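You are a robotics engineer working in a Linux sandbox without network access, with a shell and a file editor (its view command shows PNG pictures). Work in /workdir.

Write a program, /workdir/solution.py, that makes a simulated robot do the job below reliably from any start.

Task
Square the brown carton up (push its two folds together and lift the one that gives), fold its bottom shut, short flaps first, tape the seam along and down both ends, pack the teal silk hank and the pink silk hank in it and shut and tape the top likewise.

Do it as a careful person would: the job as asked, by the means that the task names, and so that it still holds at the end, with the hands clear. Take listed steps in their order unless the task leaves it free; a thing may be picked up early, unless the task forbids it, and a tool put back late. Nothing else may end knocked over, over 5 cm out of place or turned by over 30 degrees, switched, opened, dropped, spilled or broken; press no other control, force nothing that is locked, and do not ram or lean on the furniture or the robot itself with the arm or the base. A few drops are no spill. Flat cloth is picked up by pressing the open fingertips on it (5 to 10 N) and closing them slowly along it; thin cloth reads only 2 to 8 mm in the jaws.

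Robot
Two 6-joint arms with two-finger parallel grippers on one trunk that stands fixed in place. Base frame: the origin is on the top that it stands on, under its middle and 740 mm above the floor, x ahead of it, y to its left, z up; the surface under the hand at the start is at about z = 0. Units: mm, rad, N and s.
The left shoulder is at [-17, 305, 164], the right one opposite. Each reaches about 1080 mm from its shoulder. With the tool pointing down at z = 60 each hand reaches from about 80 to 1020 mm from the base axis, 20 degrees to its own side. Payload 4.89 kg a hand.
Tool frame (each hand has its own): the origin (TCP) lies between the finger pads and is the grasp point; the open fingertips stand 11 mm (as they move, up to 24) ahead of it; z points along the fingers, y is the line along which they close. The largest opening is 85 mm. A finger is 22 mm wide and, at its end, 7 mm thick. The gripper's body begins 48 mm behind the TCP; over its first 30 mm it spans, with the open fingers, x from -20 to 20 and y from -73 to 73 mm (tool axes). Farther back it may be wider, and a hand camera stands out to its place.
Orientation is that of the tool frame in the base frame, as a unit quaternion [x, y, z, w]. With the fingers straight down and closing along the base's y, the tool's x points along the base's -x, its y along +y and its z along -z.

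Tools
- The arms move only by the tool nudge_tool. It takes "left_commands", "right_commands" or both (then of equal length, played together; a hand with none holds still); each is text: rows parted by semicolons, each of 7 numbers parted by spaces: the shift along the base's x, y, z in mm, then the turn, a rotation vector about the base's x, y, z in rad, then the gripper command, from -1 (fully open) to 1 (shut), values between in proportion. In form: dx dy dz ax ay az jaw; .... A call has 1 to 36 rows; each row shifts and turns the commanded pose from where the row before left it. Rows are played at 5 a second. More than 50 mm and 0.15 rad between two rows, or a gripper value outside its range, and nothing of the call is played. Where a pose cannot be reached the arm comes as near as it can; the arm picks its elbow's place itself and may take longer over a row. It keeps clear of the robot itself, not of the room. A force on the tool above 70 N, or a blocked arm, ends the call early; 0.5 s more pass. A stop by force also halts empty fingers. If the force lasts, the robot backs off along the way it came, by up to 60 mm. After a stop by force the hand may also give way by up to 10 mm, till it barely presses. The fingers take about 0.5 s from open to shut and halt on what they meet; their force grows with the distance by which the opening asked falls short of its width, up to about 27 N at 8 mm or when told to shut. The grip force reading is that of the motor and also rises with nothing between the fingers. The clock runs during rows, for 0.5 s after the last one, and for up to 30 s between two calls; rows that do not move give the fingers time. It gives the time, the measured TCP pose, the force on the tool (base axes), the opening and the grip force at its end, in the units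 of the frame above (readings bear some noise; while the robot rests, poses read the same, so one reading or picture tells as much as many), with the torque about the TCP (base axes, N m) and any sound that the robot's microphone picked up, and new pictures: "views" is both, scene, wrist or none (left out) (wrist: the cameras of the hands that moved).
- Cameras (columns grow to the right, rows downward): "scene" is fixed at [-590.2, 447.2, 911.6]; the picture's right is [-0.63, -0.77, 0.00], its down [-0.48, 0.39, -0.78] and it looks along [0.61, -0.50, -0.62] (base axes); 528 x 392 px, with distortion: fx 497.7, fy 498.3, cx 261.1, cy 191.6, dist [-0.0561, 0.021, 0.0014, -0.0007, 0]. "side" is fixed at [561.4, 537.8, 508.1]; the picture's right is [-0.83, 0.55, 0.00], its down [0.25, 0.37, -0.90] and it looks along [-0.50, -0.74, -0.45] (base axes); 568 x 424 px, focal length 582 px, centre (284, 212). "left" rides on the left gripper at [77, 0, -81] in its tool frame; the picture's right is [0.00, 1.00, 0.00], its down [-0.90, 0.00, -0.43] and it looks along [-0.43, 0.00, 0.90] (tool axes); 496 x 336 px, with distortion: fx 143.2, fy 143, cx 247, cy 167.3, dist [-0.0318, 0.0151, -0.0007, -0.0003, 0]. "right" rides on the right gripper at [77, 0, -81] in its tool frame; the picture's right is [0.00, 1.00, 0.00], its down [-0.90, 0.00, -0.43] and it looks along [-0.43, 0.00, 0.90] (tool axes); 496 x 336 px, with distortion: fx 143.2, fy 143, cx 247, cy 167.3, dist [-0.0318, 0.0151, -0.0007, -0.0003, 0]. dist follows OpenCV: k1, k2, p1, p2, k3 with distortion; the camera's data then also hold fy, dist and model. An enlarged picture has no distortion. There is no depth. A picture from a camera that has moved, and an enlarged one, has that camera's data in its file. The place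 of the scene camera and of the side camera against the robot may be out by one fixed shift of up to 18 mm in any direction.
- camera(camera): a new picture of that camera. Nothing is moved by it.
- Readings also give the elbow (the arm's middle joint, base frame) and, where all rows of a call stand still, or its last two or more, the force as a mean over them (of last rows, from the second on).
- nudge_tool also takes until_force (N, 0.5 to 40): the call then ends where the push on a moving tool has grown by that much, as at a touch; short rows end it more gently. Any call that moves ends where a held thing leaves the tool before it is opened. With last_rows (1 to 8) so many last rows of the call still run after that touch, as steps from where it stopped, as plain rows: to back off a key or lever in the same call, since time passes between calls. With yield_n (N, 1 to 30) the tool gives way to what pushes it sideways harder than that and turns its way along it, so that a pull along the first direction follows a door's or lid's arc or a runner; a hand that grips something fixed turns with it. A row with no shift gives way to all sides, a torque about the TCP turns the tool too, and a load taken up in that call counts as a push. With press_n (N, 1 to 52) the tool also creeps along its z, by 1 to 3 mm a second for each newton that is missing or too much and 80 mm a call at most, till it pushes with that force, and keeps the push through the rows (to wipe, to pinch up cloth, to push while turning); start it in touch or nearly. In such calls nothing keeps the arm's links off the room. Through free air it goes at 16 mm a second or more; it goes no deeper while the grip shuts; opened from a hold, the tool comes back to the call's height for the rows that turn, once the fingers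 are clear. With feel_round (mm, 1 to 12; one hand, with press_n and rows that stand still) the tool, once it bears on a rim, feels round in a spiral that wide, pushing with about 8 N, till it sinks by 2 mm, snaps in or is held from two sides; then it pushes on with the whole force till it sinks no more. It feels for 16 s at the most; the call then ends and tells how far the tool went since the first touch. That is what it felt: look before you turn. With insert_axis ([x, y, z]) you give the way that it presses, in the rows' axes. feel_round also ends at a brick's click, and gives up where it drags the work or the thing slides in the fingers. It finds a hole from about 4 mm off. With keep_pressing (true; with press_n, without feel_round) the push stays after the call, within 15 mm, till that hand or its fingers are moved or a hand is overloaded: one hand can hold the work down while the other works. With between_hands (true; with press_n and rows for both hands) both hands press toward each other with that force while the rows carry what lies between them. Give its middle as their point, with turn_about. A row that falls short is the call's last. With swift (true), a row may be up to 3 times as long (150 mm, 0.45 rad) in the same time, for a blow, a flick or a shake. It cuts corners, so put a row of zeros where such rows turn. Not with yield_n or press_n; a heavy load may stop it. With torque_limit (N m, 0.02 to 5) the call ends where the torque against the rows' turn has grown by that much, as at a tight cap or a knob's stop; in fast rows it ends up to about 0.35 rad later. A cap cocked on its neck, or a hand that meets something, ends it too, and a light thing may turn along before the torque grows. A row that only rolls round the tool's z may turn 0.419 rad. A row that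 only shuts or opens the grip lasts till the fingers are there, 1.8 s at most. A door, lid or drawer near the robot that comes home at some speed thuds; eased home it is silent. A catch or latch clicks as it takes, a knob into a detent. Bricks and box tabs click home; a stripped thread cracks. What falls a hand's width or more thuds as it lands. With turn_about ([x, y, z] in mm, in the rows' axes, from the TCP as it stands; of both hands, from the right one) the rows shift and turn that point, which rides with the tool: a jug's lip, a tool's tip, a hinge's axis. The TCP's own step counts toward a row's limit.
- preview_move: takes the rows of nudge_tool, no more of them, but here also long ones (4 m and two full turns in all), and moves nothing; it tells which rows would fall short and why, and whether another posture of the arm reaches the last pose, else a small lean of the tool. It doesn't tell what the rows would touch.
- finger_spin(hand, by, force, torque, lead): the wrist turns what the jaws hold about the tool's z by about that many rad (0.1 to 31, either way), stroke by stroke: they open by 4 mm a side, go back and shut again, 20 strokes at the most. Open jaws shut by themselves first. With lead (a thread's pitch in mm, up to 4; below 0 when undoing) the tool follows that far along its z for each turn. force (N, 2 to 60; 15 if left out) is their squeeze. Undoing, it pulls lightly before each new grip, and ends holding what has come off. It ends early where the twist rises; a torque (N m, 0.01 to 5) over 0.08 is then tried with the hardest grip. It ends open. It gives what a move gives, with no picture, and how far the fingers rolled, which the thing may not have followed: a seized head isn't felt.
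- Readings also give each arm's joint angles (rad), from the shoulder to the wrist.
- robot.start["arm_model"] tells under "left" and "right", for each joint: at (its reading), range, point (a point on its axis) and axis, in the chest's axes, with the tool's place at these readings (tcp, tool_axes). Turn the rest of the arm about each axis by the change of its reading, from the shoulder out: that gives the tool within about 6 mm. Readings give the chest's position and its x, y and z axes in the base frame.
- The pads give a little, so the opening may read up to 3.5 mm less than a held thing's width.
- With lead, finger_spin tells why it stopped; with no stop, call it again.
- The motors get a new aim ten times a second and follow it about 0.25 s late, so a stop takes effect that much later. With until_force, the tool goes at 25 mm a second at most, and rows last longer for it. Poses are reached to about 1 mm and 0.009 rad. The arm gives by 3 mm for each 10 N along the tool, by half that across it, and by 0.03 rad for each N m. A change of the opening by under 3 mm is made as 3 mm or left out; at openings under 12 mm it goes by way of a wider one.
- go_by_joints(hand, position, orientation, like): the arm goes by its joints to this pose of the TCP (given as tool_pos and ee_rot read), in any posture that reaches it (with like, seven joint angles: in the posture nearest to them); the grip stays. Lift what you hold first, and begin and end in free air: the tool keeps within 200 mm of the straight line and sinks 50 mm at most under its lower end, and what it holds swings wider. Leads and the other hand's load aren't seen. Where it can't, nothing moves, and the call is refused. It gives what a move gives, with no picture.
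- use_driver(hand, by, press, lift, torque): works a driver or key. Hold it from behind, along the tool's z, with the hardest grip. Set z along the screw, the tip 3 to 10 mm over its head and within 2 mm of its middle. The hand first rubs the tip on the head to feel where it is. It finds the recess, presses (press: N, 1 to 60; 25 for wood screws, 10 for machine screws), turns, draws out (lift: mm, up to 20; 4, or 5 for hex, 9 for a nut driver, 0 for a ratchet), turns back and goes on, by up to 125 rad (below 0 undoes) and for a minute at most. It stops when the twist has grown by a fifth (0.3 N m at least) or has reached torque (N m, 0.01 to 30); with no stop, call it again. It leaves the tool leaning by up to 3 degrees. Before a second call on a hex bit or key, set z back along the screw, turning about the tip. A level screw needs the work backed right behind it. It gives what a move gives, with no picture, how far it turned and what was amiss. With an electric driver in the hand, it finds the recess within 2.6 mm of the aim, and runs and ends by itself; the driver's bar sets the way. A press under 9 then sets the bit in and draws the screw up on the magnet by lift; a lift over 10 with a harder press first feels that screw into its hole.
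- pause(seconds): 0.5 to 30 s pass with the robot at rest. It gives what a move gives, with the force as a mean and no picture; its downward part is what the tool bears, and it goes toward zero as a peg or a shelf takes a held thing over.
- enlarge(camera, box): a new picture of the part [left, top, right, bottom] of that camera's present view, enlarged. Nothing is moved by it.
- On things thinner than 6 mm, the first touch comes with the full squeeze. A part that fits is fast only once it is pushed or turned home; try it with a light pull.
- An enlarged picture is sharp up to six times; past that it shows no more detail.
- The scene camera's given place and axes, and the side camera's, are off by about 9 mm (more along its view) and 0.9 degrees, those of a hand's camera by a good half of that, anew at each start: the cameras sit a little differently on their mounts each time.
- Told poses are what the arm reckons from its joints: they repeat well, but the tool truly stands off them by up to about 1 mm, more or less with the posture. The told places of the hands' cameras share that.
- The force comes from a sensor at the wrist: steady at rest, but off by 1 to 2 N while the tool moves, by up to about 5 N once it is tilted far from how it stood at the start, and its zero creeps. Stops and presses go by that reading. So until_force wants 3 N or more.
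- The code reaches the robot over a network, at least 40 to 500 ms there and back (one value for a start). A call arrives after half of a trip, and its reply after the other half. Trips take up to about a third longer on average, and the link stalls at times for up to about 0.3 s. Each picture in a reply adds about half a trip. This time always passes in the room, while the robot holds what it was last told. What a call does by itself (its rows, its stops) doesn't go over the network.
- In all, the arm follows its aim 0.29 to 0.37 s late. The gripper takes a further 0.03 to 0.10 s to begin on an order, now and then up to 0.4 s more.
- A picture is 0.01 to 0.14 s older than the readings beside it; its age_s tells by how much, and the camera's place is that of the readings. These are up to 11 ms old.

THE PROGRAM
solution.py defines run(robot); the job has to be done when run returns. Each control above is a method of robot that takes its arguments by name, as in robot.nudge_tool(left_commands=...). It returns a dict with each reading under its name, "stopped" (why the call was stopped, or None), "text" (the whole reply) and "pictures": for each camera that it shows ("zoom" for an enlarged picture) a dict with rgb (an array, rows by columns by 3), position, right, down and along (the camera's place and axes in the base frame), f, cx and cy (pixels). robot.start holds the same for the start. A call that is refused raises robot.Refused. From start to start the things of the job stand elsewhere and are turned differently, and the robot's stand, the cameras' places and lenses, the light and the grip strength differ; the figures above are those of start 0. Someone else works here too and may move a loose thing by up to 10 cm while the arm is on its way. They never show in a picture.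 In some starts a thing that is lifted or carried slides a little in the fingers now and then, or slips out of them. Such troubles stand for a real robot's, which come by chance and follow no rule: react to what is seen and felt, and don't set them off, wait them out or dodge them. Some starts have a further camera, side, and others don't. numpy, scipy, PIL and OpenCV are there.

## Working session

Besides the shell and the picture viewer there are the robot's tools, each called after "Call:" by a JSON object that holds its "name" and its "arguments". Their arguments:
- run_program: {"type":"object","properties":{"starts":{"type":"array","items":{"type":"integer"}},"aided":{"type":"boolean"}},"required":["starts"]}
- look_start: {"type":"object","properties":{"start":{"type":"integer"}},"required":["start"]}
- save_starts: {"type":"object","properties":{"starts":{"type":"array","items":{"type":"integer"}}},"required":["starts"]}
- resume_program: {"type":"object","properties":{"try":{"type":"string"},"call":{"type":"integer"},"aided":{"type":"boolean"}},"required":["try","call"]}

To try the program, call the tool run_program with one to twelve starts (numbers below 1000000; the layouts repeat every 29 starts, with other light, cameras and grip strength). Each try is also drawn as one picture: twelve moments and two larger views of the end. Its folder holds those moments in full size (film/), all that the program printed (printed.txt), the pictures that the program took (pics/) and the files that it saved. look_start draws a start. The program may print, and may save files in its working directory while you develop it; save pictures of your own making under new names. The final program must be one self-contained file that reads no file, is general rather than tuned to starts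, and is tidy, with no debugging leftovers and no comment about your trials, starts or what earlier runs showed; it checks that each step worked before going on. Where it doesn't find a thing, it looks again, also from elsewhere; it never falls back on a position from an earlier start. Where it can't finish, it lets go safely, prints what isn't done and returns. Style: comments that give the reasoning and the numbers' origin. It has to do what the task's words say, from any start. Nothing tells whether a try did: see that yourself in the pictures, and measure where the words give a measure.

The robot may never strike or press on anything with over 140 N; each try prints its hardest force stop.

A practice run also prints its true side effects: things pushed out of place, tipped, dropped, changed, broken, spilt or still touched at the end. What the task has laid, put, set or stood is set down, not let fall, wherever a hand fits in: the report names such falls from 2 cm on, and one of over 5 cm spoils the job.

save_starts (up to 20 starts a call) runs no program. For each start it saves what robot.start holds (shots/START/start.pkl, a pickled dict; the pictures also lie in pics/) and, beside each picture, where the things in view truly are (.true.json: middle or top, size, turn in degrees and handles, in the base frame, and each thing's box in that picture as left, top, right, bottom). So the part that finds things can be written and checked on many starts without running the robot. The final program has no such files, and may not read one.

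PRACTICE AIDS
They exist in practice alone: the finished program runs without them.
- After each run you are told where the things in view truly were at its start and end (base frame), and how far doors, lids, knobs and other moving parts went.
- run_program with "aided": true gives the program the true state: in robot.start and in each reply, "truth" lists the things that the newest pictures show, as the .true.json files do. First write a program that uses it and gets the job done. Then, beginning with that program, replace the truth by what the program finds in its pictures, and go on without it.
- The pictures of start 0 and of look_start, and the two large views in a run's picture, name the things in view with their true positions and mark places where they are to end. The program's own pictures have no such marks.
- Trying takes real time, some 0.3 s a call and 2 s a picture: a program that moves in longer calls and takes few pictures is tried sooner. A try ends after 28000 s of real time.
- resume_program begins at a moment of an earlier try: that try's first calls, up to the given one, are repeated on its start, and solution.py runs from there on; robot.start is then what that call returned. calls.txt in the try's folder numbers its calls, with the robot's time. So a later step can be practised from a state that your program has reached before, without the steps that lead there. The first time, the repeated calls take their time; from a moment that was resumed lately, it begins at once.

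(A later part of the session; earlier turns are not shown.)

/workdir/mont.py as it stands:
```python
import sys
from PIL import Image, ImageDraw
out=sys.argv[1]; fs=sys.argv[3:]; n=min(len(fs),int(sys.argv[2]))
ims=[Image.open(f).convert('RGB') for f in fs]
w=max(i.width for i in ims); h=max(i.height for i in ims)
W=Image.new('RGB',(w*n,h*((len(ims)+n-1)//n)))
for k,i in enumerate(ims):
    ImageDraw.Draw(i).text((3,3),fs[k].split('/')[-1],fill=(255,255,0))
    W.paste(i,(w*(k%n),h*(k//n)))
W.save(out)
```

```bash
cd /workdir/runs; R=$(ls -d *_start1031 | tail -1); echo $R; grep -v '^ *$' $R/printed.txt | cut -c1-200 | head -20; grep -E 'hank|fold_short|taped|vivid' $R/log.txt | cut -c1-150 | head -50
```

```text
088_start1031
6:pack#248
7:fold_flaps#275
8:seal#311
  grip#326 [-199.6   32.8    0.2   44.3]
  grip#330 [-199.3   32.5    0.1   44.2]
9:drag_gun#343
10:slide_carton_aside#374
11:slide_leaflet#392
END 410 930s 
  look#254  teal hank [502, 15, -90, 33, -3, 3] err[0.1, 1.1, 0.4] s0.79/0.60 d0.6 
  look#257  pink hank [433, 17, -90, 32, -4, 3] err[-0.1, 1.3, -0.3] s0.81/0.59 d0.6 
#258 585.7 attempt:1906/pack:1746/lay_hank:1767 l[-0.6  0.   0.6] w60 r[ 0.   0.  -0.3] w85 
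#259 587.9 attempt:1906/pack:1746/lay_hank:1767 l[-0.5 -0.1  0.6] w60 r[ 0.3  0.1 -0.3] w85 
  near#260  teal hank [503, 14, -91, 34, -5, 2] err[1.1, 0.3, -1.1] s0.82/0.51 d1.3 
#261 592.5 attempt:1906/pack:1746/lay_hank:1769 l[ 0.2 -1.1  0.2] w60 
#262 594.2 attempt:1906/pack:1746/lay_hank:1769 l[-0.1 -0.6  0.8] w50 
#263 597.3 attempt:1906/pack:1746/lay_hank:1773 l[-0.6 -0.6  0. ] w50 
#264 601.9 attempt:1906/pack:1746/lay_hank:1774 l[ 0.6 -0.2  2.2] w50 row 17 (left hand): the force on the tool changed by as much as 
#265 603.4 attempt:1906/pack:1746/lay_hank:1777 l[-0.6 -0.3  0.3] w56 
#266 606.5 attempt:1906/pack:1746/lay_hank:1778 l[ 0.2 -0.4  0.1] w56 
  look#272  teal hank [489, 15, -90, 31, -2, 3] err[-0.4, 0.8, 0.2] s0.80/0.66 d0.5 
  look#275  pink hank [432, 17, -90, 32, -4, 2] err[0.7, 1.3, 0.2] s0.81/0.58 d0.7 
#279 627.2 06/fold_flaps:1535/fold_short_flaps:1547 l[ 0.6 -1.   0.5] w30 r[ 0.3 -0.4 -0.4] w30 
#280 628.5 06/fold_flaps:1535/fold_short_flaps:1547 l[ 0.  -1.2  0.7] w30 r[ 0.2 -0.4 -0.6] w30 
#283 635.5 06/fold_flaps:1535/fold_short_flaps:1551 l[-1.5 -0.9  5. ] w30 r[1.2 0.  3.3] w30 
#284 639.2 06/fold_flaps:1535/fold_short_flaps:1552 l[ 2.9 -1.   2.6] w30 r[-2.3 -0.6  1. ] w30 
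#285 642.1 06/fold_flaps:1535/fold_short_flaps:1554 l[ 0.2 -0.5 -0.3] w30 r[-0.6 -0.4 -0.8] w30 
#340 779.2 attempt:1906/seal:1634/is_taped:1722 l[ 0.4 -1.   0.2] w84 r[-0.3 -0.6 -0.1] w85 
#341 780.5 attempt:1906/seal:1634/is_taped:1722 l[-0.4 -0.9  0.9] w84 r[ 0.  -0.8 -0.1] w85 
     vivid [0.32, 0.37, 0.38, 0.38, 0.38, 0.38]
     vivid [0.34, 0.32, 0.32, 0.34, 0.34, 0.32]
     vivid [0.26, 0.31, 0.34, 0.36, 0.36, 0.36]
     vivid [0.3, 0.3, 0.27, 0.27, 0.27, 0.27]
   taped [np.float64(1.0), np.float64(1.0), np.float64(1.0), np.float64(1.0)]
```

```bash
cd /workdir/src; ./fin; awk 'length>120' ../solution.py | head; python3 -m pyflakes ../solution.py 2>&1 | head; grep -n 'print(' ../solution.py; cp ../solution.py /workdir/bak/final_089.py
```

```text
1930 ../solution.py
python3.13: No module named pyflakes
1636:                print("Not confirmed: three strips hold the flaps shut, but none is seen whole.")
1904:                print(f"Could not {what}: {trouble}. Not done:", ", ".join(entry[0] for entry in steps[number:]))
1921:        print("Not done: put the gun back.")
1928:        print("Not done: put the leaflet back, as the unfinished carton is in its way.")
```

Call:
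{"name": "run_program", "arguments": {"starts": [2001,2002,2003,2004,2005,2006,2007,2008,2009,2010,2011,2012]}}

```text
start 2001: the program ran to its end; ended at 754 s after 368 calls; force stops 0; side effects: none; picture: runs/089_start2001/film.png
truly, at the start (base frame, mm): brown carton middle [122.0, -185.0, 2.0], turned -100.0 degrees; teal silk hank middle [256.0, 104.0, 27.0], turned -133.0 degrees; brown carton inside top [83.0, -178.0, 79.0], turned -100.0 degrees; pink silk hank middle [193.0, 163.0, 27.0], turned -133.0 degrees; carton leaflet middle [482.0, -266.0, 133.0], turned -82.0 degrees; red tape gun middle [254.0, -604.0, 29.0], turned 2.0 degrees; brown carton back top flap middle [177.0, -348.0, 11.0], turned to 0.0 degrees (shut 90.0, open 0.0)
truly, at the end (base frame, mm): brown carton middle [201.0, -198.0, 47.0], turned -180.0 degrees; teal silk hank middle [230.0, -123.0, 27.0], turned -89.0 degrees; brown carton inside top [201.0, -121.0, 8.0], turned -180.0 degrees; pink silk hank middle [171.0, -120.0, 27.0], turned -90.0 degrees; carton leaflet middle [485.0, -264.0, 133.0], turned -82.0 degrees; blue towel middle [291.0, 369.0, 22.0], its own corners [[232.0, 279.0, 9.0], [267.0, 335.0, 1.0], [324.0, 449.0, 1.0], [225.0, 341.0, 1.0]], 18% lying open; order board middle [225.0, 134.0, 3.0], turned 137.0 degrees
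truly, parts that move: brown carton back top flap turns from 90 (shut) to 0 (open) degrees: 0 at the start, -69.1 to 90.3 on the way, 90.3 at the end; brown carton back wall turns from 90 (shut) to 0 (open) degrees: 178 at the start, 45 to 178 on the way, 90.4 at the end; brown carton front top flap turns from 90 (shut) to 0 (open) degrees: 0 at the start, -68.9 to 90.3 on the way, 90.3 at the end; brown carton left top flap turns from 90 (shut) to 0 (open) degrees: 0 at the start, 0 to 160.7 on the way, 90 at the end; brown carton left wall turns from 90 (shut) to 0 (open) degrees: 2 at the start, 2 to 135 on the way, 89.6 at the end; brown carton left bottom flap turns from 90 (shut) to 0 (open) degrees: 0 at the start, 0 to 159.3 on the way, 89.7 at the end; brown carton front bottom flap turns from 90 (shut) to 0 (open) degrees: 0 at the start, 0 to 90.3 on the way, 90 at the end; brown carton back bottom flap turns from 90 (shut) to 0 (open) degrees: 0 at the start, 0 to 90.3 on the way, 90 at the end

start 2002: the program ran to its end; ended at 754 s after 368 calls; force stops 0; side effects: none; picture: runs/089_start2002/film.png
truly, at the start (base frame, mm): brown carton middle [180.0, -176.0, 2.0], turned -76.0 degrees; teal silk hank middle [229.0, 68.0, 27.0], turned -160.0 degrees; brown carton inside top [142.0, -186.0, 79.0], turned -76.0 degrees; pink silk hank middle [200.0, 149.0, 27.0], turned -160.0 degrees; carton leaflet middle [468.0, -302.0, 133.0], turned -84.0 degrees; brown carton right top flap middle [303.0, -335.0, 4.0], turned to -0.0 degrees (shut 90.0, open 0.0); brown carton back top flap middle [298.0, -300.0, 11.0], turned to 0.0 degrees (shut 90.0, open 0.0); red tape gun middle [149.0, -588.0, 29.0], turned -17.0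 degrees; brown carton back wall middle [217.0, -321.0, 11.0], turned to 178.0 degrees (shut 90.0, open 0.0); brown carton left top flap middle [249.0, -122.0, 8.0], turned to 0.0 degrees (shut 90.0, open 0.0); brown carton front top flap middle [261.0, -155.0, 2.0], turned to 0.0 degrees (shut 90.0, open 0.0); order board middle [214.0, 108.0, 3.0], turned 110.0 degrees
truly, at the end (base frame, mm): brown carton middle [203.0, -208.0, 47.0], turned 180.0 degrees; teal silk hank middle [234.0, -130.0, 28.0], turned -90.0 degrees; brown carton inside top [204.0, -131.0, 8.0], turned 180.0 degrees; pink silk hank middle [175.0, -129.0, 27.0], turned -90.0 degrees; carton leaflet middle [474.0, -305.0, 133.0], turned -85.0 degrees; blue towel middle [291.0, 369.0, 21.0], its own corners [[232.0, 279.0, 9.0], [267.0, 335.0, 1.0], [324.0, 450.0, 1.0], [224.0, 341.0, 1.0]], 18% lying open; brown carton left top flap middle [277.0, -132.0, 89.0], turned to 90.0 degrees (shut 90.0, open 0.0); order board middle [214.0, 108.0, 3.0], turned 110.0 degrees
truly, parts that move: brown carton right top flap turns from 90 (shut) to 0 (open) degrees: -0 at the start, -0 to 158.3 on the way, 90 at the end; brown carton back top flap turns from 90 (shut) to 0 (open) degrees: 0 at the start, -66.6 to 90.3 on the way, 90.3 at the end; brown carton back wall turns from 90 (shut) to 0 (open) degrees: 178 at the start, 45.2 to 178 on the way, 90.4 at the end; brown carton left top flap turns from 90 (shut) to 0 (open) degrees: 0 at the start, 0 to 161 on the way, 90 at the end; brown carton front top flap turns from 90 (shut) to 0 (open) degrees: 0 at the start, -71.4 to 90.3 on the way, 90.3 at the end; brown carton back bottom flap turns from 90 (shut) to 0 (open) degrees: 0 at the start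, 0 to 90.3 on the way, 90 at the end; brown carton left wall turns from 90 (shut) to 0 (open) degrees: 2 at the start, 2 to 134.8 on the way, 89.6 at the end; brown carton front bottom flap turns from 90 (shut) to 0 (open) degrees: 0 at the start, 0 to 90.3 on the way, 90 at the end

start 2003: the program ran to its end; ended at 765 s after 382 calls; force stops 0; side effects: none; picture: runs/089_start2003/film.png
truly, at the start (base frame, mm): brown carton middle [163.0, -174.0, 2.0], turned -84.0 degrees; teal silk hank middle [243.0, 109.0, 27.0], turned -79.0 degrees; brown carton inside top [124.0, -178.0, 79.0], turned -84.0 degrees; pink silk hank middle [159.0, 92.0, 27.0], turned -79.0 degrees; carton leaflet middle [494.0, -242.0, 133.0], turned -99.0 degrees; brown carton right top flap middle [262.0, -349.0, 4.0], turned to -0.0 degrees (shut 90.0, open 0.0); red tape gun middle [183.0, -546.0, 29.0], turned -2.0 degrees; brown carton back top flap middle [262.0, -314.0, 11.0], turned to 0.0 degrees (shut 90.0, open 0.0); brown carton back wall middle [179.0, -323.0, 11.0], turned to 178.0 degrees (shut 90.0, open 0.0)
truly, at the end (base frame, mm): brown carton middle [253.0, -217.0, 47.0], turned -180.0 degrees; teal silk hank middle [281.0, -139.0, 27.0], turned -89.0 degrees; brown carton inside top [252.0, -140.0, 8.0], turned -180.0 degrees; pink silk hank middle [223.0, -139.0, 27.0], turned -89.0 degrees; carton leaflet middle [496.0, -243.0, 133.0], turned -98.0 degrees; blue towel middle [291.0, 369.0, 21.0], its own corners [[232.0, 279.0, 9.0], [267.0, 335.0, 1.0], [324.0, 449.0, 1.0], [223.0, 344.0, 1.0]], 18% lying open; brown carton left top flap middle [325.0, -139.0, 89.0], turned to 90.0 degrees (shut 90.0, open 0.0);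 brown carton front top flap middle [252.0, -178.0, 93.0], turned to 90.3 degrees (shut 90.0, open 0.0); brown carton left wall middle [364.0, -139.0, 47.0], turned to 89.7 degrees (shut 90.0, open 0.0)
truly, parts that move: brown carton right top flap turns from 90 (shut) to 0 (open) degrees: -0 at the start, -0 to 162.1 on the way, 90 at the end; brown carton back top flap turns from 90 (shut) to 0 (open) degrees: 0 at the start, -65.7 to 90.3 on the way, 90.3 at the end; brown carton back wall turns from 90 (shut) to 0 (open) degrees: 178 at the start, 45 to 178 on the way, 90.3 at the end; brown carton back bottom flap turns from 90 (shut) to 0 (open) degrees: 0 at the start, 0 to 90.3 on the way, 90 at the end; brown carton front top flap turns from 90 (shut) to 0 (open) degrees: 0 at the start, -70.9 to 90.3 on the way, 90.3 at the end; brown carton left top flap turns from 90 (shut) to 0 (open) degrees: 0 at the start, 0 to 156.8 on the way, 90 at the end; brown carton left wall turns from 90 (shut) to 0 (open) degrees: 2 at the start, 2 to 135 on the way, 89.7 at the end; brown carton left bottom flap turns from 90 (shut) to 0 (open) degrees: 0 at the start, 0 to 156.3 on the way, 89.7 at the end

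start 2004: the program ran to its end; ended at 796 s after 381 calls; force stops 0; side effects: none; picture: runs/089_start2004/film.png
truly, at the start (base frame, mm): brown carton middle [95.0, -197.0, 2.0], turned -67.0 degrees; teal silk hank middle [112.0, 214.0, 27.0], turned 3.0 degrees; brown carton inside top [59.0, -213.0, 79.0], turned -67.0 degrees; pink silk hank middle [117.0, 128.0, 27.0], turned 3.0 degrees; carton leaflet middle [474.0, -265.0, 133.0], turned -91.0 degrees; red tape gun middle [159.0, -586.0, 29.0], turned 3.0 degrees; brown carton right top flap middle [242.0, -336.0, 4.0], turned to -0.0 degrees (shut 90.0, open 0.0); brown carton front top flap middle [173.0, -164.0, 2.0], turned to 0.0 degrees (shut 90.0, open 0.0); brown carton right wall middle [168.0, -368.0, 4.0], turned to 2.0 degrees (shut 90.0, open 0.0); brown carton left top flap middle [155.0, -134.0, 8.0], turned to 0.0 degrees (shut 90.0, open 0.0); brown carton back top flap middle [232.0, -302.0, 11.0], turned to 0.0 degrees (shut 90.0, open 0.0); brown carton back wall middle [154.0, -335.0, 11.0], turned to 178.0 degrees (shut 90.0, open 0.0)
truly, at the end (base frame, mm): brown carton middle [204.0, -180.0, 47.0], turned -179.0 degrees; teal silk hank middle [233.0, -103.0, 28.0], turned 92.0 degrees; brown carton inside top [202.0, -103.0, 8.0], turned -179.0 degrees; pink silk hank middle [173.0, -103.0, 27.0], turned 92.0 degrees; carton leaflet middle [477.0, -265.0, 133.0], turned -92.0 degrees; blue towel middle [291.0, 369.0, 21.0], its own corners [[232.0, 279.0, 9.0], [267.0, 335.0, 1.0], [324.0, 449.0, 1.0], [224.0, 341.0, 1.0]], 18% lying open
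truly, parts that move: brown carton right top flap turns from 90 (shut) to 0 (open) degrees: -0 at the start, -0 to 164 on the way, 90 at the end; brown carton front top flap turns from 90 (shut) to 0 (open) degrees: 0 at the start, -69.8 to 90.3 on the way, 90.3 at the end; brown carton right wall turns from 90 (shut) to 0 (open) degrees: 2 at the start, 2 to 134.9 on the way, 89.7 at the end; brown carton left top flap turns from 90 (shut) to 0 (open) degrees: 0 at the start, 0 to 155.1 on the way, 90 at the end; brown carton back top flap turns from 90 (shut) to 0 (open) degrees: 0 at the start, -64.2 to 90.3 on the way, 90.3 at the end; brown carton back wall turns from 90 (shut) to 0 (open) degrees: 178 at the start, 45.1 to 178 on the way, 90.3 at the end; brown carton back bottom flap turns from 90 (shut) to 0 (open) degrees: 0 at the start, 0 to 90.3 on the way, 90 at the end; brown carton left wall turns from 90 (shut) to 0 (open) degrees: 2 at the start, 2 to 134.9 on the way, 89.7 at the end

start 2005: the program ran to its end; ended at 822 s after 365 calls; force stops 0; side effects: none; picture: runs/089_start2005/film.png
truly, at the start (base frame, mm): brown carton middle [168.0, -131.0, 2.0], turned -111.0 degrees; teal silk hank middle [232.0, 165.0, 27.0], turned -63.0 degrees; brown carton inside top [131.0, -117.0, 79.0], turned -111.0 degrees; pink silk hank middle [156.0, 126.0, 27.0], turned -63.0 degrees; carton leaflet middle [503.0, -190.0, 133.0], turned -106.0 degrees; blue towel middle [290.0, 366.0, 26.0], its own corners [[234.0, 280.0, 9.0], [267.0, 335.0, 1.0], [325.0, 450.0, 1.0], [230.0, 330.0, 14.0]], 16% lying open
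truly, at the end (base frame, mm): brown carton middle [242.0, -197.0, 47.0], turned 180.0 degrees; teal silk hank middle [271.0, -119.0, 27.0], turned 90.0 degrees; brown carton inside top [242.0, -120.0, 8.0], turned 180.0 degrees; pink silk hank middle [211.0, -119.0, 28.0], turned 90.0 degrees; carton leaflet middle [506.0, -194.0, 133.0], turned -106.0 degrees; blue towel middle [291.0, 369.0, 21.0], its own corners [[232.0, 279.0, 9.0], [267.0, 335.0, 1.0], [324.0, 449.0, 1.0], [224.0, 342.0, 1.0]], 18% lying open; brown carton left top flap middle [315.0, -120.0, 89.0], turned to 90.0 degrees (shut 90.0, open 0.0); order board middle [194.0, 145.0, 3.0], turned -153.0 degrees; brown carton front top flap middle [242.0, -159.0, 93.0], turned to 90.3 degrees (shut 90.0, open 0.0); brown carton left wall middle [354.0, -120.0, 47.0], turned to 89.6 degrees (shut 90.0, open 0.0)
truly, parts that move: brown carton back top flap turns from 90 (shut) to 0 (open) degrees: 0 at the start, -68.8 to 90.3 on the way, 90.3 at the end; brown carton front top flap turns from 90 (shut) to 0 (open) degrees: 0 at the start, -68.4 to 90.3 on the way, 90.3 at the end; brown carton left top flap turns from 90 (shut) to 0 (open) degrees: 0 at the start, 0 to 158.4 on the way, 90 at the end; brown carton back wall turns from 90 (shut) to 0 (open) degrees: 178 at the start, 45.3 to 178 on the way, 90.4 at the end; brown carton left wall turns from 90 (shut) to 0 (open) degrees: 2 at the start, 2 to 134.7 on the way, 89.6 at the end; brown carton back bottom flap turns from 90 (shut) to 0 (open) degrees: 0 at the start, 0 to 90.3 on the way, 90 at the end; brown carton front bottom flap turns from 90 (shut) to 0 (open) degrees: 0 at the start, 0 to 90.3 on the way, 90 at the end; brown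 carton left bottom flap turns from 90 (shut) to 0 (open) degrees: 0 at the start, 0 to 160.4 on the way, 89.7 at the end

start 2006: the program ran to its end; ended at 893 s after 403 calls; force stops 0; side effects: none; picture: runs/089_start2006/film.png
truly, at the start (base frame, mm): brown carton middle [115.0, -170.0, 2.0], turned -90.0 degrees; teal silk hank middle [240.0, 187.0, 27.0], turned -15.0 degrees; brown carton inside top [75.0, -170.0, 79.0], turned -90.0 degrees; pink silk hank middle [218.0, 104.0, 27.0], turned -15.0 degrees; carton leaflet middle [480.0, -200.0, 133.0], turned -90.0 degrees; brown carton back top flap middle [199.0, -320.0, 11.0], turned to 0.0 degrees (shut 90.0, open 0.0); brown carton right top flap middle [195.0, -355.0, 4.0], turned to -0.0 degrees (shut 90.0, open 0.0); red tape gun middle [151.0, -570.0, 29.0], turned 0.0 degrees; brown carton front top flap middle [199.0, -170.0, 2.0], turned to 0.0 degrees (shut 90.0, open 0.0); brown carton back wall middle [115.0, -320.0, 11.0], turned to 178.0 degrees (shut 90.0, open 0.0)
truly, at the end (base frame, mm): brown carton middle [211.0, -186.0, 47.0], turned 179.0 degrees; teal silk hank middle [241.0, -109.0, 27.0], turned 90.0 degrees; brown carton inside top [212.0, -109.0, 8.0], turned 179.0 degrees; pink silk hank middle [182.0, -104.0, 27.0], turned -90.0 degrees; carton leaflet middle [485.0, -200.0, 133.0], turned -91.0 degrees; blue towel middle [291.0, 369.0, 22.0], its own corners [[232.0, 279.0, 9.0], [267.0, 335.0, 1.0], [323.0, 449.0, 1.0], [225.0, 341.0, 1.0]], 18% lying open; order board middle [229.0, 145.0, 3.0], turned -105.0 degrees
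truly, parts that move: brown carton back top flap turns from 90 (shut) to 0 (open) degrees: 0 at the start, -69 to 90.3 on the way, 90.3 at the end; brown carton right top flap turns from 90 (shut) to 0 (open) degrees: -0 at the start, -0 to 159 on the way, 90 at the end; brown carton front top flap turns from 90 (shut) to 0 (open) degrees: 0 at the start, -69.3 to 90.3 on the way, 90.2 at the end; brown carton back wall turns from 90 (shut) to 0 (open) degrees: 178 at the start, 45 to 178 on the way, 90.6 at the end; brown carton left top flap turns from 90 (shut) to 0 (open) degrees: 0 at the start, 0 to 159.6 on the way, 90 at the end; brown carton right bottom flap turns from 90 (shut) to 0 (open) degrees: -0 at the start, -0 to 161.5 on the way, 89.7 at the end; brown carton back bottom flap turns from 90 (shut) to 0 (open) degrees: 0 at the start, 0 to 90.3 on the way, 90 at the end; brown carton left wall turns from 90 (shut) to 0 (open) degrees: 2 at the start, 2 to 135 on the way, 89.4 at the end

start 2007: the program ran to its end; ended at 844 s after 365 calls; force stops 0; side effects: none; picture: runs/089_start2007/film.png
truly, at the start (base frame, mm): brown carton middle [189.0, -203.0, 2.0], turned -58.0 degrees; teal silk hank middle [250.0, 120.0, 27.0], turned -85.0 degrees; brown carton inside top [156.0, -224.0, 79.0], turned -58.0 degrees; pink silk hank middle [165.0, 112.0, 27.0], turned -85.0 degrees; carton leaflet middle [497.0, -226.0, 133.0], turned -76.0 degrees; brown carton back top flap middle [340.0, -285.0, 11.0], turned to 0.0 degrees (shut 90.0, open 0.0); brown carton back wall middle [269.0, -329.0, 11.0], turned to 178.0 degrees (shut 90.0, open 0.0); red tape gun middle [223.0, -589.0, 29.0], turned -1.0 degrees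; brown carton left top flap middle [238.0, -130.0, 8.0], turned to 0.0 degrees (shut 90.0, open 0.0); brown carton back bottom flap middle [198.0, -374.0, 11.0], turned to 0.0 degrees (shut 90.0, open 0.0); brown carton front top flap middle [260.0, -158.0, 2.0], turned to 0.0 degrees (shut 90.0, open 0.0); order board middle [207.0, 116.0, 3.0], turned -175.0 degrees; brown carton left wall middle [171.0, -173.0, 8.0], turned to 2.0 degrees (shut 90.0, open 0.0)
truly, at the end (base frame, mm): brown carton middle [203.0, -199.0, 47.0], turned -180.0 degrees; teal silk hank middle [234.0, -124.0, 27.0], turned -90.0 degrees; brown carton inside top [203.0, -123.0, 8.0], turned -180.0 degrees; pink silk hank middle [174.0, -123.0, 27.0], turned -90.0 degrees; carton leaflet middle [501.0, -226.0, 133.0], turned -77.0 degrees; blue towel middle [291.0, 369.0, 21.0], its own corners [[232.0, 279.0, 9.0], [267.0, 335.0, 1.0], [324.0, 449.0, 1.0], [224.0, 343.0, 1.0]], 18% lying open; order board middle [208.0, 116.0, 3.0], turned -175.0 degrees; brown carton left top flap middle [277.0, -123.0, 89.0], turned to 90.0 degrees (shut 90.0, open 0.0)
truly, parts that move: brown carton back top flap turns from 90 (shut) to 0 (open) degrees: 0 at the start, -68 to 90.3 on the way, 90.3 at the end; brown carton back wall turns from 90 (shut) to 0 (open) degrees: 178 at the start, 45 to 178 on the way, 90.2 at the end; brown carton left top flap turns from 90 (shut) to 0 (open) degrees: 0 at the start, 0 to 158.3 on the way, 90 at the end; brown carton back bottom flap turns from 90 (shut) to 0 (open) degrees: 0 at the start, 0 to 90.3 on the way, 90 at the end; brown carton front top flap turns from 90 (shut) to 0 (open) degrees: 0 at the start, -69.7 to 90.3 on the way, 90.3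 at the end; brown carton left wall turns from 90 (shut) to 0 (open) degrees: 2 at the start, 2 to 135 on the way, 89.8 at the end; brown carton front bottom flap turns from 90 (shut) to 0 (open) degrees: 0 at the start, 0 to 90.3 on the way, 90 at the end; brown carton left bottom flap turns from 90 (shut) to 0 (open) degrees: 0 at the start, 0 to 159.2 on the way, 89.7 at the end

start 2008: the program ran to its end; ended at 924 s after 369 calls; force stops 0; side effects: none; picture: runs/089_start2008/film.png
truly, at the start (base frame, mm): brown carton middle [147.0, -193.0, 2.0], turned -121.0 degrees; teal silk hank middle [204.0, 212.0, 27.0], turned -11.0 degrees; brown carton inside top [113.0, -173.0, 79.0], turned -121.0 degrees; pink silk hank middle [188.0, 128.0, 27.0], turned -11.0 degrees; carton leaflet middle [459.0, -284.0, 133.0], turned -87.0 degrees
truly, at the end (base frame, mm): brown carton middle [203.0, -198.0, 47.0], turned -179.0 degrees; teal silk hank middle [232.0, -120.0, 27.0], turned 91.0 degrees; brown carton inside top [201.0, -121.0, 8.0], turned -179.0 degrees; pink silk hank middle [171.0, -119.0, 28.0], turned -89.0 degrees; carton leaflet middle [465.0, -288.0, 133.0], turned -87.0 degrees; blue towel middle [291.0, 369.0, 22.0], its own corners [[232.0, 279.0, 9.0], [267.0, 335.0, 1.0], [323.0, 449.0, 1.0], [225.0, 340.0, 1.0]], 18% lying open; order board middle [196.0, 170.0, 3.0], turned -101.0 degrees; brown carton left top flap middle [275.0, -120.0, 89.0], turned to 90.0 degrees (shut 90.0, open 0.0)
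truly, parts that move: brown carton back top flap turns from 90 (shut) to 0 (open) degrees: 0 at the start, -69.6 to 90.3 on the way, 90.3 at the end; brown carton front top flap turns from 90 (shut) to 0 (open) degrees: 0 at the start, -67.9 to 90.3 on the way, 90.3 at the end; brown carton left top flap turns from 90 (shut) to 0 (open) degrees: 0 at the start, 0 to 158.7 on the way, 90 at the end; brown carton back wall turns from 90 (shut) to 0 (open) degrees: 178 at the start, 45.1 to 178 on the way, 90.1 at the end; brown carton left wall turns from 90 (shut) to 0 (open) degrees: 2 at the start, 2 to 134.9 on the way, 89.9 at the end; brown carton left bottom flap turns from 90 (shut) to 0 (open) degrees: 0 at the start, 0 to 161.7 on the way, 89.7 at the end; brown carton front bottom flap turns from 90 (shut) to 0 (open) degrees: 0 at the start, 0 to 90.3 on the way, 90 at the end; brown carton back bottom flap turns from 90 (shut) to 0 (open) degrees: 0 at the start, 0 to 90.3 on the way, 90 at the end

start 2009: the program ran to its end; ended at 824 s after 417 calls; force stops 0; side effects: none; picture: runs/089_start2009/film.png
truly, at the start (base frame, mm): teal silk hank middle [187.0, 208.0, 27.0], turned 5.0 degrees; brown carton inside top [168.0, -72.0, 79.0], turned -95.0 degrees; pink silk hank middle [195.0, 123.0, 27.0], turned 5.0 degrees; carton leaflet middle [504.0, -201.0, 133.0], turned -94.0 degrees; brown carton front top flap middle [291.0, -82.0, 2.0], turned to 0.0 degrees (shut 90.0, open 0.0); brown carton left top flap middle [290.0, -47.0, 8.0], turned to 0.0 degrees (shut 90.0, open 0.0); brown carton back top flap middle [278.0, -232.0, 11.0], turned to 0.0 degrees (shut 90.0, open 0.0); brown carton right top flap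 middle [271.0, -266.0, 4.0], turned to -0.0 degrees (shut 90.0, open 0.0); brown carton left wall middle [211.0, -40.0, 8.0], turned to 2.0 degrees (shut 90.0, open 0.0); blue towel middle [290.0, 366.0, 26.0], its own corners [[234.0, 280.0, 9.0], [267.0, 335.0, 1.0], [325.0, 450.0, 1.0], [230.0, 330.0, 14.0]], 16% lying open; brown carton back wall middle [195.0, -224.0, 11.0], turned to 178.0 degrees (shut 90.0, open 0.0); brown carton right wall middle [192.0, -260.0, 4.0], turned to 2.0 degrees (shut 90.0, open 0.0); brown carton left bottom flap middle [131.0, -33.0, 8.0], turned to 0.0 degrees (shut 90.0, open 0.0); brown carton front bottom flap middle [124.0, -68.0, 2.0], turned to 0.0 degrees (shut 90.0, open 0.0); brown carton back bottom flap middle [111.0, -217.0, 11.0], turned to 0.0 degrees (shut 90.0, open 0.0)
truly, at the end (base frame, mm): brown carton middle [390.0, 78.0, 47.0], turned 135.0 degrees; teal silk hank middle [465.0, 114.0, 27.0], turned 46.0 degrees; brown carton inside top [445.0, 133.0, 8.0], turned 135.0 degrees; pink silk hank middle [421.0, 151.0, 28.0], turned 48.0 degrees; brown carton back top flap middle [486.0, 174.0, 127.0], turned to 29.1 degrees (shut 90.0, open 0.0); brown carton right top flap middle [393.0, 185.0, 90.0], turned to 89.4 degrees (shut 90.0, open 0.0); brown carton right wall middle [366.0, 212.0, 47.0], turned to 89.8 degrees (shut 90.0, open 0.0); brown carton front top flap middle [373.0, 61.0, 123.0], turned to -39.0 degrees (shut 90.0, open 0.0); brown carton back wall middle [499.0, 187.0, 47.0], turned to 90.2 degrees (shut 90.0, open 0.0); blue towel middle [291.0, 368.0, 21.0], its own corners [[232.0, 279.0, 9.0], [267.0, 335.0, 1.0], [324.0, 449.0, 1.0], [224.0, 341.0, 1.0]], 18% lying open;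 brown carton left top flap middle [497.0, 81.0, 90.0], turned to 88.2 degrees (shut 90.0, open 0.0); brown carton right bottom flap middle [393.0, 185.0, 6.0], turned to 89.7 degrees (shut 90.0, open 0.0); carton leaflet middle [644.0, 358.0, 133.0], turned -87.0 degrees; brown carton back bottom flap middle [472.0, 160.0, 2.0], turned to 90.0 degrees (shut 90.0, open 0.0); brown carton front bottom flap middle [417.0, 105.0, 2.0], turned to 90.0 degrees (shut 90.0, open 0.0); brown carton left wall middle [524.0, 54.0, 47.0], turned to 89.8 degrees (shut 90.0, open 0.0)
truly, parts that move: brown carton front top flap turns from 90 (shut) to 0 (open) degrees: 0 at the start, -70.2 to 20.4 on the way, -39 at the end; brown carton left top flap turns from 90 (shut) to 0 (open) degrees: 0 at the start, 0 to 159.5 on the way, 88.2 at the end; brown carton back top flap turns from 90 (shut) to 0 (open) degrees: 0 at the start, -68.7 to 58.5 on the way, 29.1 at the end; brown carton right top flap turns from 90 (shut) to 0 (open) degrees: -0 at the start, -0 to 164.1 on the way, 89.4 at the end; brown carton left wall turns from 90 (shut) to 0 (open) degrees: 2 at the start, 2 to 134.8 on the way, 89.8 at the end; brown carton back wall turns from 90 (shut) to 0 (open) degrees: 178 at the start, 45.2 to 178 on the way, 90.2 at the end; brown carton right wall turns from 90 (shut) to 0 (open) degrees: 2 at the start, 2 to 134.8 on the way, 89.8 at the end; brown carton left bottom flap turns from 90 (shut) to 0 (open) degrees: 0 at the start, 0 to 159.3 on the way, 89.7 at the end
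Could not tape the top: the left hand cannot reach [290. 286. 218.]. Not done: tape the top
Not done: put the leaflet back, as the unfinished carton is in its way.

start 2010: the program ran to its end; ended at 873 s after 394 calls; force stops 0; side effects: none; picture: runs/089_start2010/film.png
truly, at the start (base frame, mm): brown carton middle [120.0, -212.0, 2.0], turned -107.0 degrees; teal silk hank middle [118.0, 52.0, 27.0], turned 88.0 degrees; brown carton inside top [82.0, -200.0, 79.0], turned -107.0 degrees; pink silk hank middle [204.0, 50.0, 27.0], turned 88.0 degrees; carton leaflet middle [468.0, -205.0, 133.0], turned -85.0 degrees; red tape gun middle [254.0, -590.0, 29.0], turned 18.0 degrees; brown carton left top flap middle [206.0, -202.0, 8.0], turned to 0.0 degrees (shut 90.0, open 0.0); brown carton front top flap middle [200.0, -237.0, 2.0], turned to 0.0 degrees (shut 90.0, open 0.0); order board middle [161.0, 51.0, 3.0], turned -2.0 degrees; brown carton left wall middle [130.0, -178.0, 8.0], turned to 2.0 degrees (shut 90.0, open 0.0)
truly, at the end (base frame, mm): brown carton middle [205.0, -227.0, 47.0], turned -180.0 degrees; teal silk hank middle [234.0, -150.0, 27.0], turned 91.0 degrees; brown carton inside top [204.0, -151.0, 8.0], turned -180.0 degrees; pink silk hank middle [174.0, -149.0, 28.0], turned 91.0 degrees; carton leaflet middle [476.0, -207.0, 133.0], turned -86.0 degrees; blue towel middle [291.0, 369.0, 22.0], its own corners [[232.0, 279.0, 9.0], [267.0, 335.0, 1.0], [323.0, 449.0, 1.0], [224.0, 343.0, 1.0]], 18% lying open; brown carton left top flap middle [278.0, -150.0, 89.0], turned to 90.0 degrees (shut 90.0, open 0.0); brown carton left wall middle [316.0, -150.0, 47.0], turned to 89.6 degrees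 (shut 90.0, open 0.0)
truly, parts that move: brown carton left top flap turns from 90 (shut) to 0 (open) degrees: 0 at the start, 0 to 160.8 on the way, 90 at the end; brown carton front top flap turns from 90 (shut) to 0 (open) degrees: 0 at the start, -70 to 90.3 on the way, 90.3 at the end; brown carton left wall turns from 90 (shut) to 0 (open) degrees: 2 at the start, 2 to 134.7 on the way, 89.6 at the end; brown carton back top flap turns from 90 (shut) to 0 (open) degrees: 0 at the start, -63.7 to 90.3 on the way, 90.3 at the end; brown carton back wall turns from 90 (shut) to 0 (open) degrees: 178 at the start, 45.3 to 178 on the way, 90.4 at the end; brown carton left bottom flap turns from 90 (shut) to 0 (open) degrees: 0 at the start, 0 to 157.9 on the way, 89.7 at the end; brown carton front bottom flap turns from 90 (shut) to 0 (open) degrees: 0 at the start, 0 to 90.3 on the way, 90 at the end; brown carton back bottom flap turns from 90 (shut) to 0 (open) degrees: 0 at the start, 0 to 90.3 on the way, 90 at the end

start 2011: the program ran to its end; ended at 828 s after 382 calls; force stops 0; side effects: none; picture: runs/089_start2011/film.png
truly, at the start (base frame, mm): brown carton middle [118.0, -169.0, 2.0], turned -109.0 degrees; teal silk hank middle [200.0, 147.0, 27.0], turned -96.0 degrees; brown carton inside top [80.0, -156.0, 79.0], turned -109.0 degrees; pink silk hank middle [115.0, 156.0, 27.0], turned -96.0 degrees; carton leaflet middle [493.0, -213.0, 133.0], turned -84.0 degrees
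truly, at the end (base frame, mm): brown carton middle [204.0, -178.0, 47.0], turned -179.0 degrees; teal silk hank middle [232.0, -99.0, 27.0], turned 91.0 degrees; brown carton inside top [203.0, -101.0, 8.0], turned -179.0 degrees; pink silk hank middle [171.0, -100.0, 28.0], turned 91.0 degrees; carton leaflet middle [499.0, -217.0, 133.0], turned -85.0 degrees; blue towel middle [291.0, 369.0, 21.0], its own corners [[232.0, 279.0, 9.0], [267.0, 335.0, 1.0], [324.0, 449.0, 1.0], [224.0, 342.0, 1.0]], 18% lying open
truly, parts that move: brown carton back top flap turns from 90 (shut) to 0 (open) degrees: 0 at the start, -63.9 to 90.3 on the way, 90.3 at the end; brown carton front top flap turns from 90 (shut) to 0 (open) degrees: 0 at the start, -69.9 to 90.3 on the way, 90.3 at the end; brown carton left top flap turns from 90 (shut) to 0 (open) degrees: 0 at the start, 0 to 158.6 on the way, 90 at the end; brown carton back wall turns from 90 (shut) to 0 (open) degrees: 178 at the start, 45.2 to 178 on the way, 90.2 at the end; brown carton left wall turns from 90 (shut) to 0 (open) degrees: 2 at the start, 2 to 134.8 on the way, 89.8 at the end; brown carton left bottom flap turns from 90 (shut) to 0 (open) degrees: 0 at the start, 0 to 161.7 on the way, 89.7 at the end; brown carton front bottom flap turns from 90 (shut) to 0 (open) degrees: 0 at the start, 0 to 90.3 on the way, 90 at the end; brown carton back bottom flap turns from 90 (shut) to 0 (open) degrees: 0 at the start, 0 to 90.3 on the way, 90 at the end

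start 2012: the program ran to its end; ended at 1344 s after 623 calls; force stops 0; side effects: none; picture: runs/089_start2012/film.png
truly, at the start (base frame, mm): brown carton middle [182.0, -116.0, 2.0], turned -78.0 degrees; teal silk hank middle [189.0, 113.0, 27.0], turned 152.0 degrees; brown carton inside top [143.0, -124.0, 79.0], turned -78.0 degrees; pink silk hank middle [228.0, 190.0, 27.0], turned 152.0 degrees; carton leaflet middle [481.0, -208.0, 133.0], turned -87.0 degrees
truly, at the end (base frame, mm): brown carton middle [202.0, -187.0, 47.0], turned -179.0 degrees; teal silk hank middle [231.0, -110.0, 27.0], turned 91.0 degrees; brown carton inside top [201.0, -111.0, 8.0], turned -179.0 degrees; pink silk hank middle [170.0, -111.0, 28.0], turned -89.0 degrees; blue towel middle [291.0, 369.0, 21.0], its own corners [[232.0, 279.0, 9.0], [267.0, 335.0, 1.0], [324.0, 449.0, 1.0], [225.0, 340.0, 1.0]], 18% lying open; carton leaflet middle [638.0, 323.0, 133.0], turned -86.0 degrees; order board middle [209.0, 151.0, 3.0], turned 62.0 degrees
truly, parts that move: brown carton right top flap turns from 90 (shut) to 0 (open) degrees: -0 at the start, -0 to 163.6 on the way, 90.4 at the end; brown carton back top flap turns from 90 (shut) to 0 (open) degrees: 0 at the start, -70.4 to 90.3 on the way, 90.3 at the end; brown carton back wall turns from 90 (shut) to 0 (open) degrees: 178 at the start, 45 to 178 on the way, 90.6 at the end; brown carton back bottom flap turns from 90 (shut) to 0 (open) degrees: 0 at the start, 0 to 90.3 on the way, 90 at the end; brown carton left top flap turns from 90 (shut) to 0 (open) degrees: 0 at the start, 0 to 159.1 on the way, 90 at the end; brown carton front top flap turns from 90 (shut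) to 0 (open) degrees: 0 at the start, -67.1 to 90.4 on the way, 90.3 at the end; brown carton left wall turns from 90 (shut) to 0 (open) degrees: 2 at the start, 2 to 135 on the way, 89.4 at the end; brown carton front bottom flap turns from 90 (shut) to 0 (open) degrees: 0 at the start, 0 to 90.3 on the way, 90 at the end
Could not put the leaflet back: the right hand cannot reach [635. -35. 343.]. Not done: put the leaflet back
```

View /workdir/runs/089_start2009/film.png

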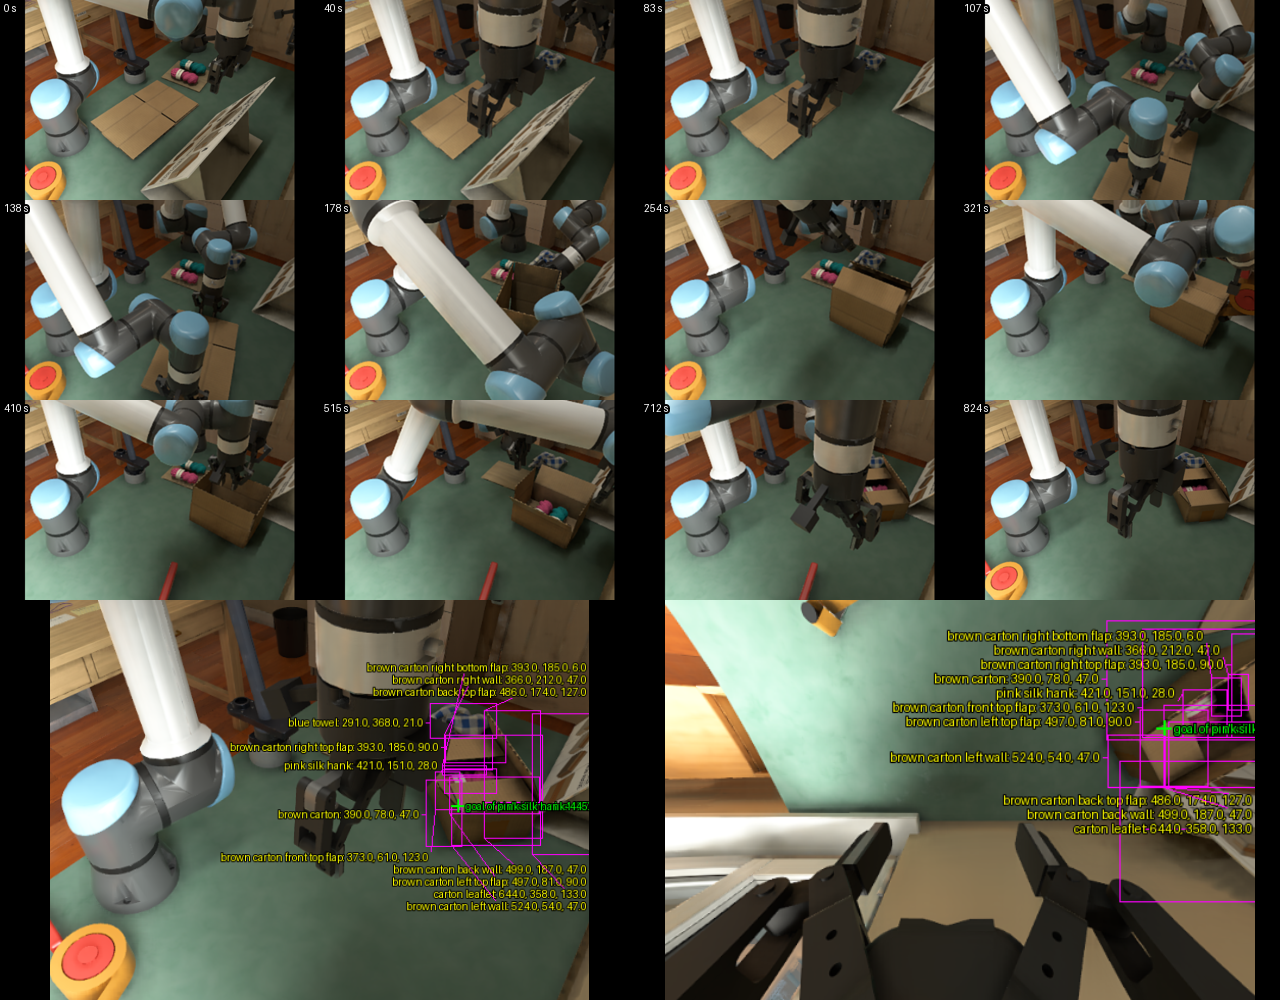

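```bash
cd /workdir/runs/089_start2009; ls pics | grep png | tail -50 | tr '\n' ' '; echo; cut -c1-130 calls.txt | sed -n '283,345p'
```

```text
327_zoom.png 328_zoom.png 336_zoom.png 337_zoom.png 339_zoom.png 342_zoom.png 344_zoom.png 345_zoom.png 348_zoom.png 349_zoom.png 355_zoom.png 357_zoom.png 359_zoom.png 360_zoom.png 363_zoom.png 369_right.png 375_right.png 386_zoom.png 387_zoom.png 389_zoom.png 390_zoom.png 392_zoom.png 394_zoom.png 396_zoom.png 397_zoom.png 402_zoom.png 404_zoom.png 406_zoom.png 407_zoom.png 411_zoom.png 413_zoom.png 415_zoom.png 416_zoom.png 420_zoom.png 422_zoom.png 425_zoom.png 426_zoom.png 430_zoom.png 432_zoom.png 434_zoom.png 435_zoom.png 439_zoom.png 441_zoom.png 443_zoom.png 444_zoom.png 448_zoom.png 451_zoom.png 454_zoom.png 462_zoom.png 464_zoom.png 
283 552.8 s enlarge
284 559.5 s nudge_tool
285 560.8 s nudge_tool
286 560.9 s enlarge
287 561.0 s enlarge
288 562.8 s nudge_tool
289 564.9 s nudge_tool
290 569.4 s nudge_tool
291 570.8 s nudge_tool
292 572.9 s nudge_tool
293 576.3 s nudge_tool
294 576.3 s enlarge
295 576.5 s enlarge
296 584.7 s nudge_tool
297 584.7 s enlarge
298 587.9 s nudge_tool
299 589.0 s nudge_tool
300 589.0 s enlarge
301 592.6 s nudge_tool
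302 592.7 s enlarge
303 592.8 s enlarge
304 600.1 s nudge_tool
305 601.2 s nudge_tool
306 601.2 s enlarge
307 601.4 s enlarge
308 607.2 s nudge_tool
309 610.7 s nudge_tool
310 613.4 s nudge_tool
311 617.5 s nudge_tool
312 617.6 s enlarge
313 620.8 s nudge_tool
314 620.8 s enlarge
315 625.9 s nudge_tool
316 625.9 s enlarge
317 626.0 s enlarge
318 633.0 s nudge_tool
319 634.7 s nudge_tool
320 634.8 s enlarge
321 637.9 s nudge_tool
322 641.4 s nudge_tool
323 642.9 s nudge_tool
324 646.7 s nudge_tool
325 646.8 s camera
326 648.2 s nudge_tool
327 649.3 s nudge_tool
328 650.4 s nudge_tool
329 658.9 s nudge_tool
330 660.1 s nudge_tool
331 660.2 s camera
332 665.2 s nudge_tool
333 666.5 s nudge_tool
334 667.5 s nudge_tool
335 668.6 s nudge_tool
336 676.5 s nudge_tool
337 677.6 s nudge_tool
338 679.0 s nudge_tool
339 680.5 s nudge_tool
340 684.6 s nudge_tool
341 684.7 s enlarge
342 684.8 s enlarge
343 689.4 s nudge_tool
344 689.5 s enlarge
345 689.6 s enlarge
```

```bash
cd /workdir/runs/089_start2009/pics; python3 /workdir/mont.py /tmp/m.png 4 336_zoom.png 337_zoom.png 344_zoom.png 345_zoom.png 359_zoom.png 360_zoom.png 386_zoom.png 387_zoom.png; cd /workdir/src; cat replay.py; ./mk
```

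```text
exec(open('/workdir/src/off.py').read())
from collections import defaultdict
S=defaultdict(list); N=defaultdict(list); rng=np.random.default_rng(0)
for d,name,calls,ms,anywhere,get in finds(sys.argv[1]):
    if len(calls)>2 and calls[0]>10 or len(sys.argv)>2 and sys.argv[2] not in name: continue
    j,vs,models,T=get(); FITS.clear(); t=time.time(); r=j.find(name,vs,models,anywhere); text,f,err=verdict(name,T)
    key=(text.split()[0],anywhere); S[key].append((f.share,f.doubt,abs(err[:2]).max(),abs(err[2]),time.time()-t))
    if r is None or abs(err).max()>6: print(d,calls[-2:],anywhere,'NONE' if r is None else '',text)
    if not anywhere:
        p=j.at(name)
        for k in range(4):
            q=Place(p.c+rng.uniform(30,90)*heading(rng.uniform(0,360))[0],p.yaw+rng.uniform(-5,5)); j.expect(name,q); FITS.clear(); r=j.find(name,vs,models,False)
            N[key].append(bool(r and r.place.near(q,15,6)))
for k,v in sorted(S.items()): v=np.array(v); print(k,len(v),'share',v[:,0].min().round(2),np.median(v[:,0]).round(2),'max doubt,err,yaw,time',v[:,1:].max(0),'missed moves',sum(N[k]),len(N[k]))
```

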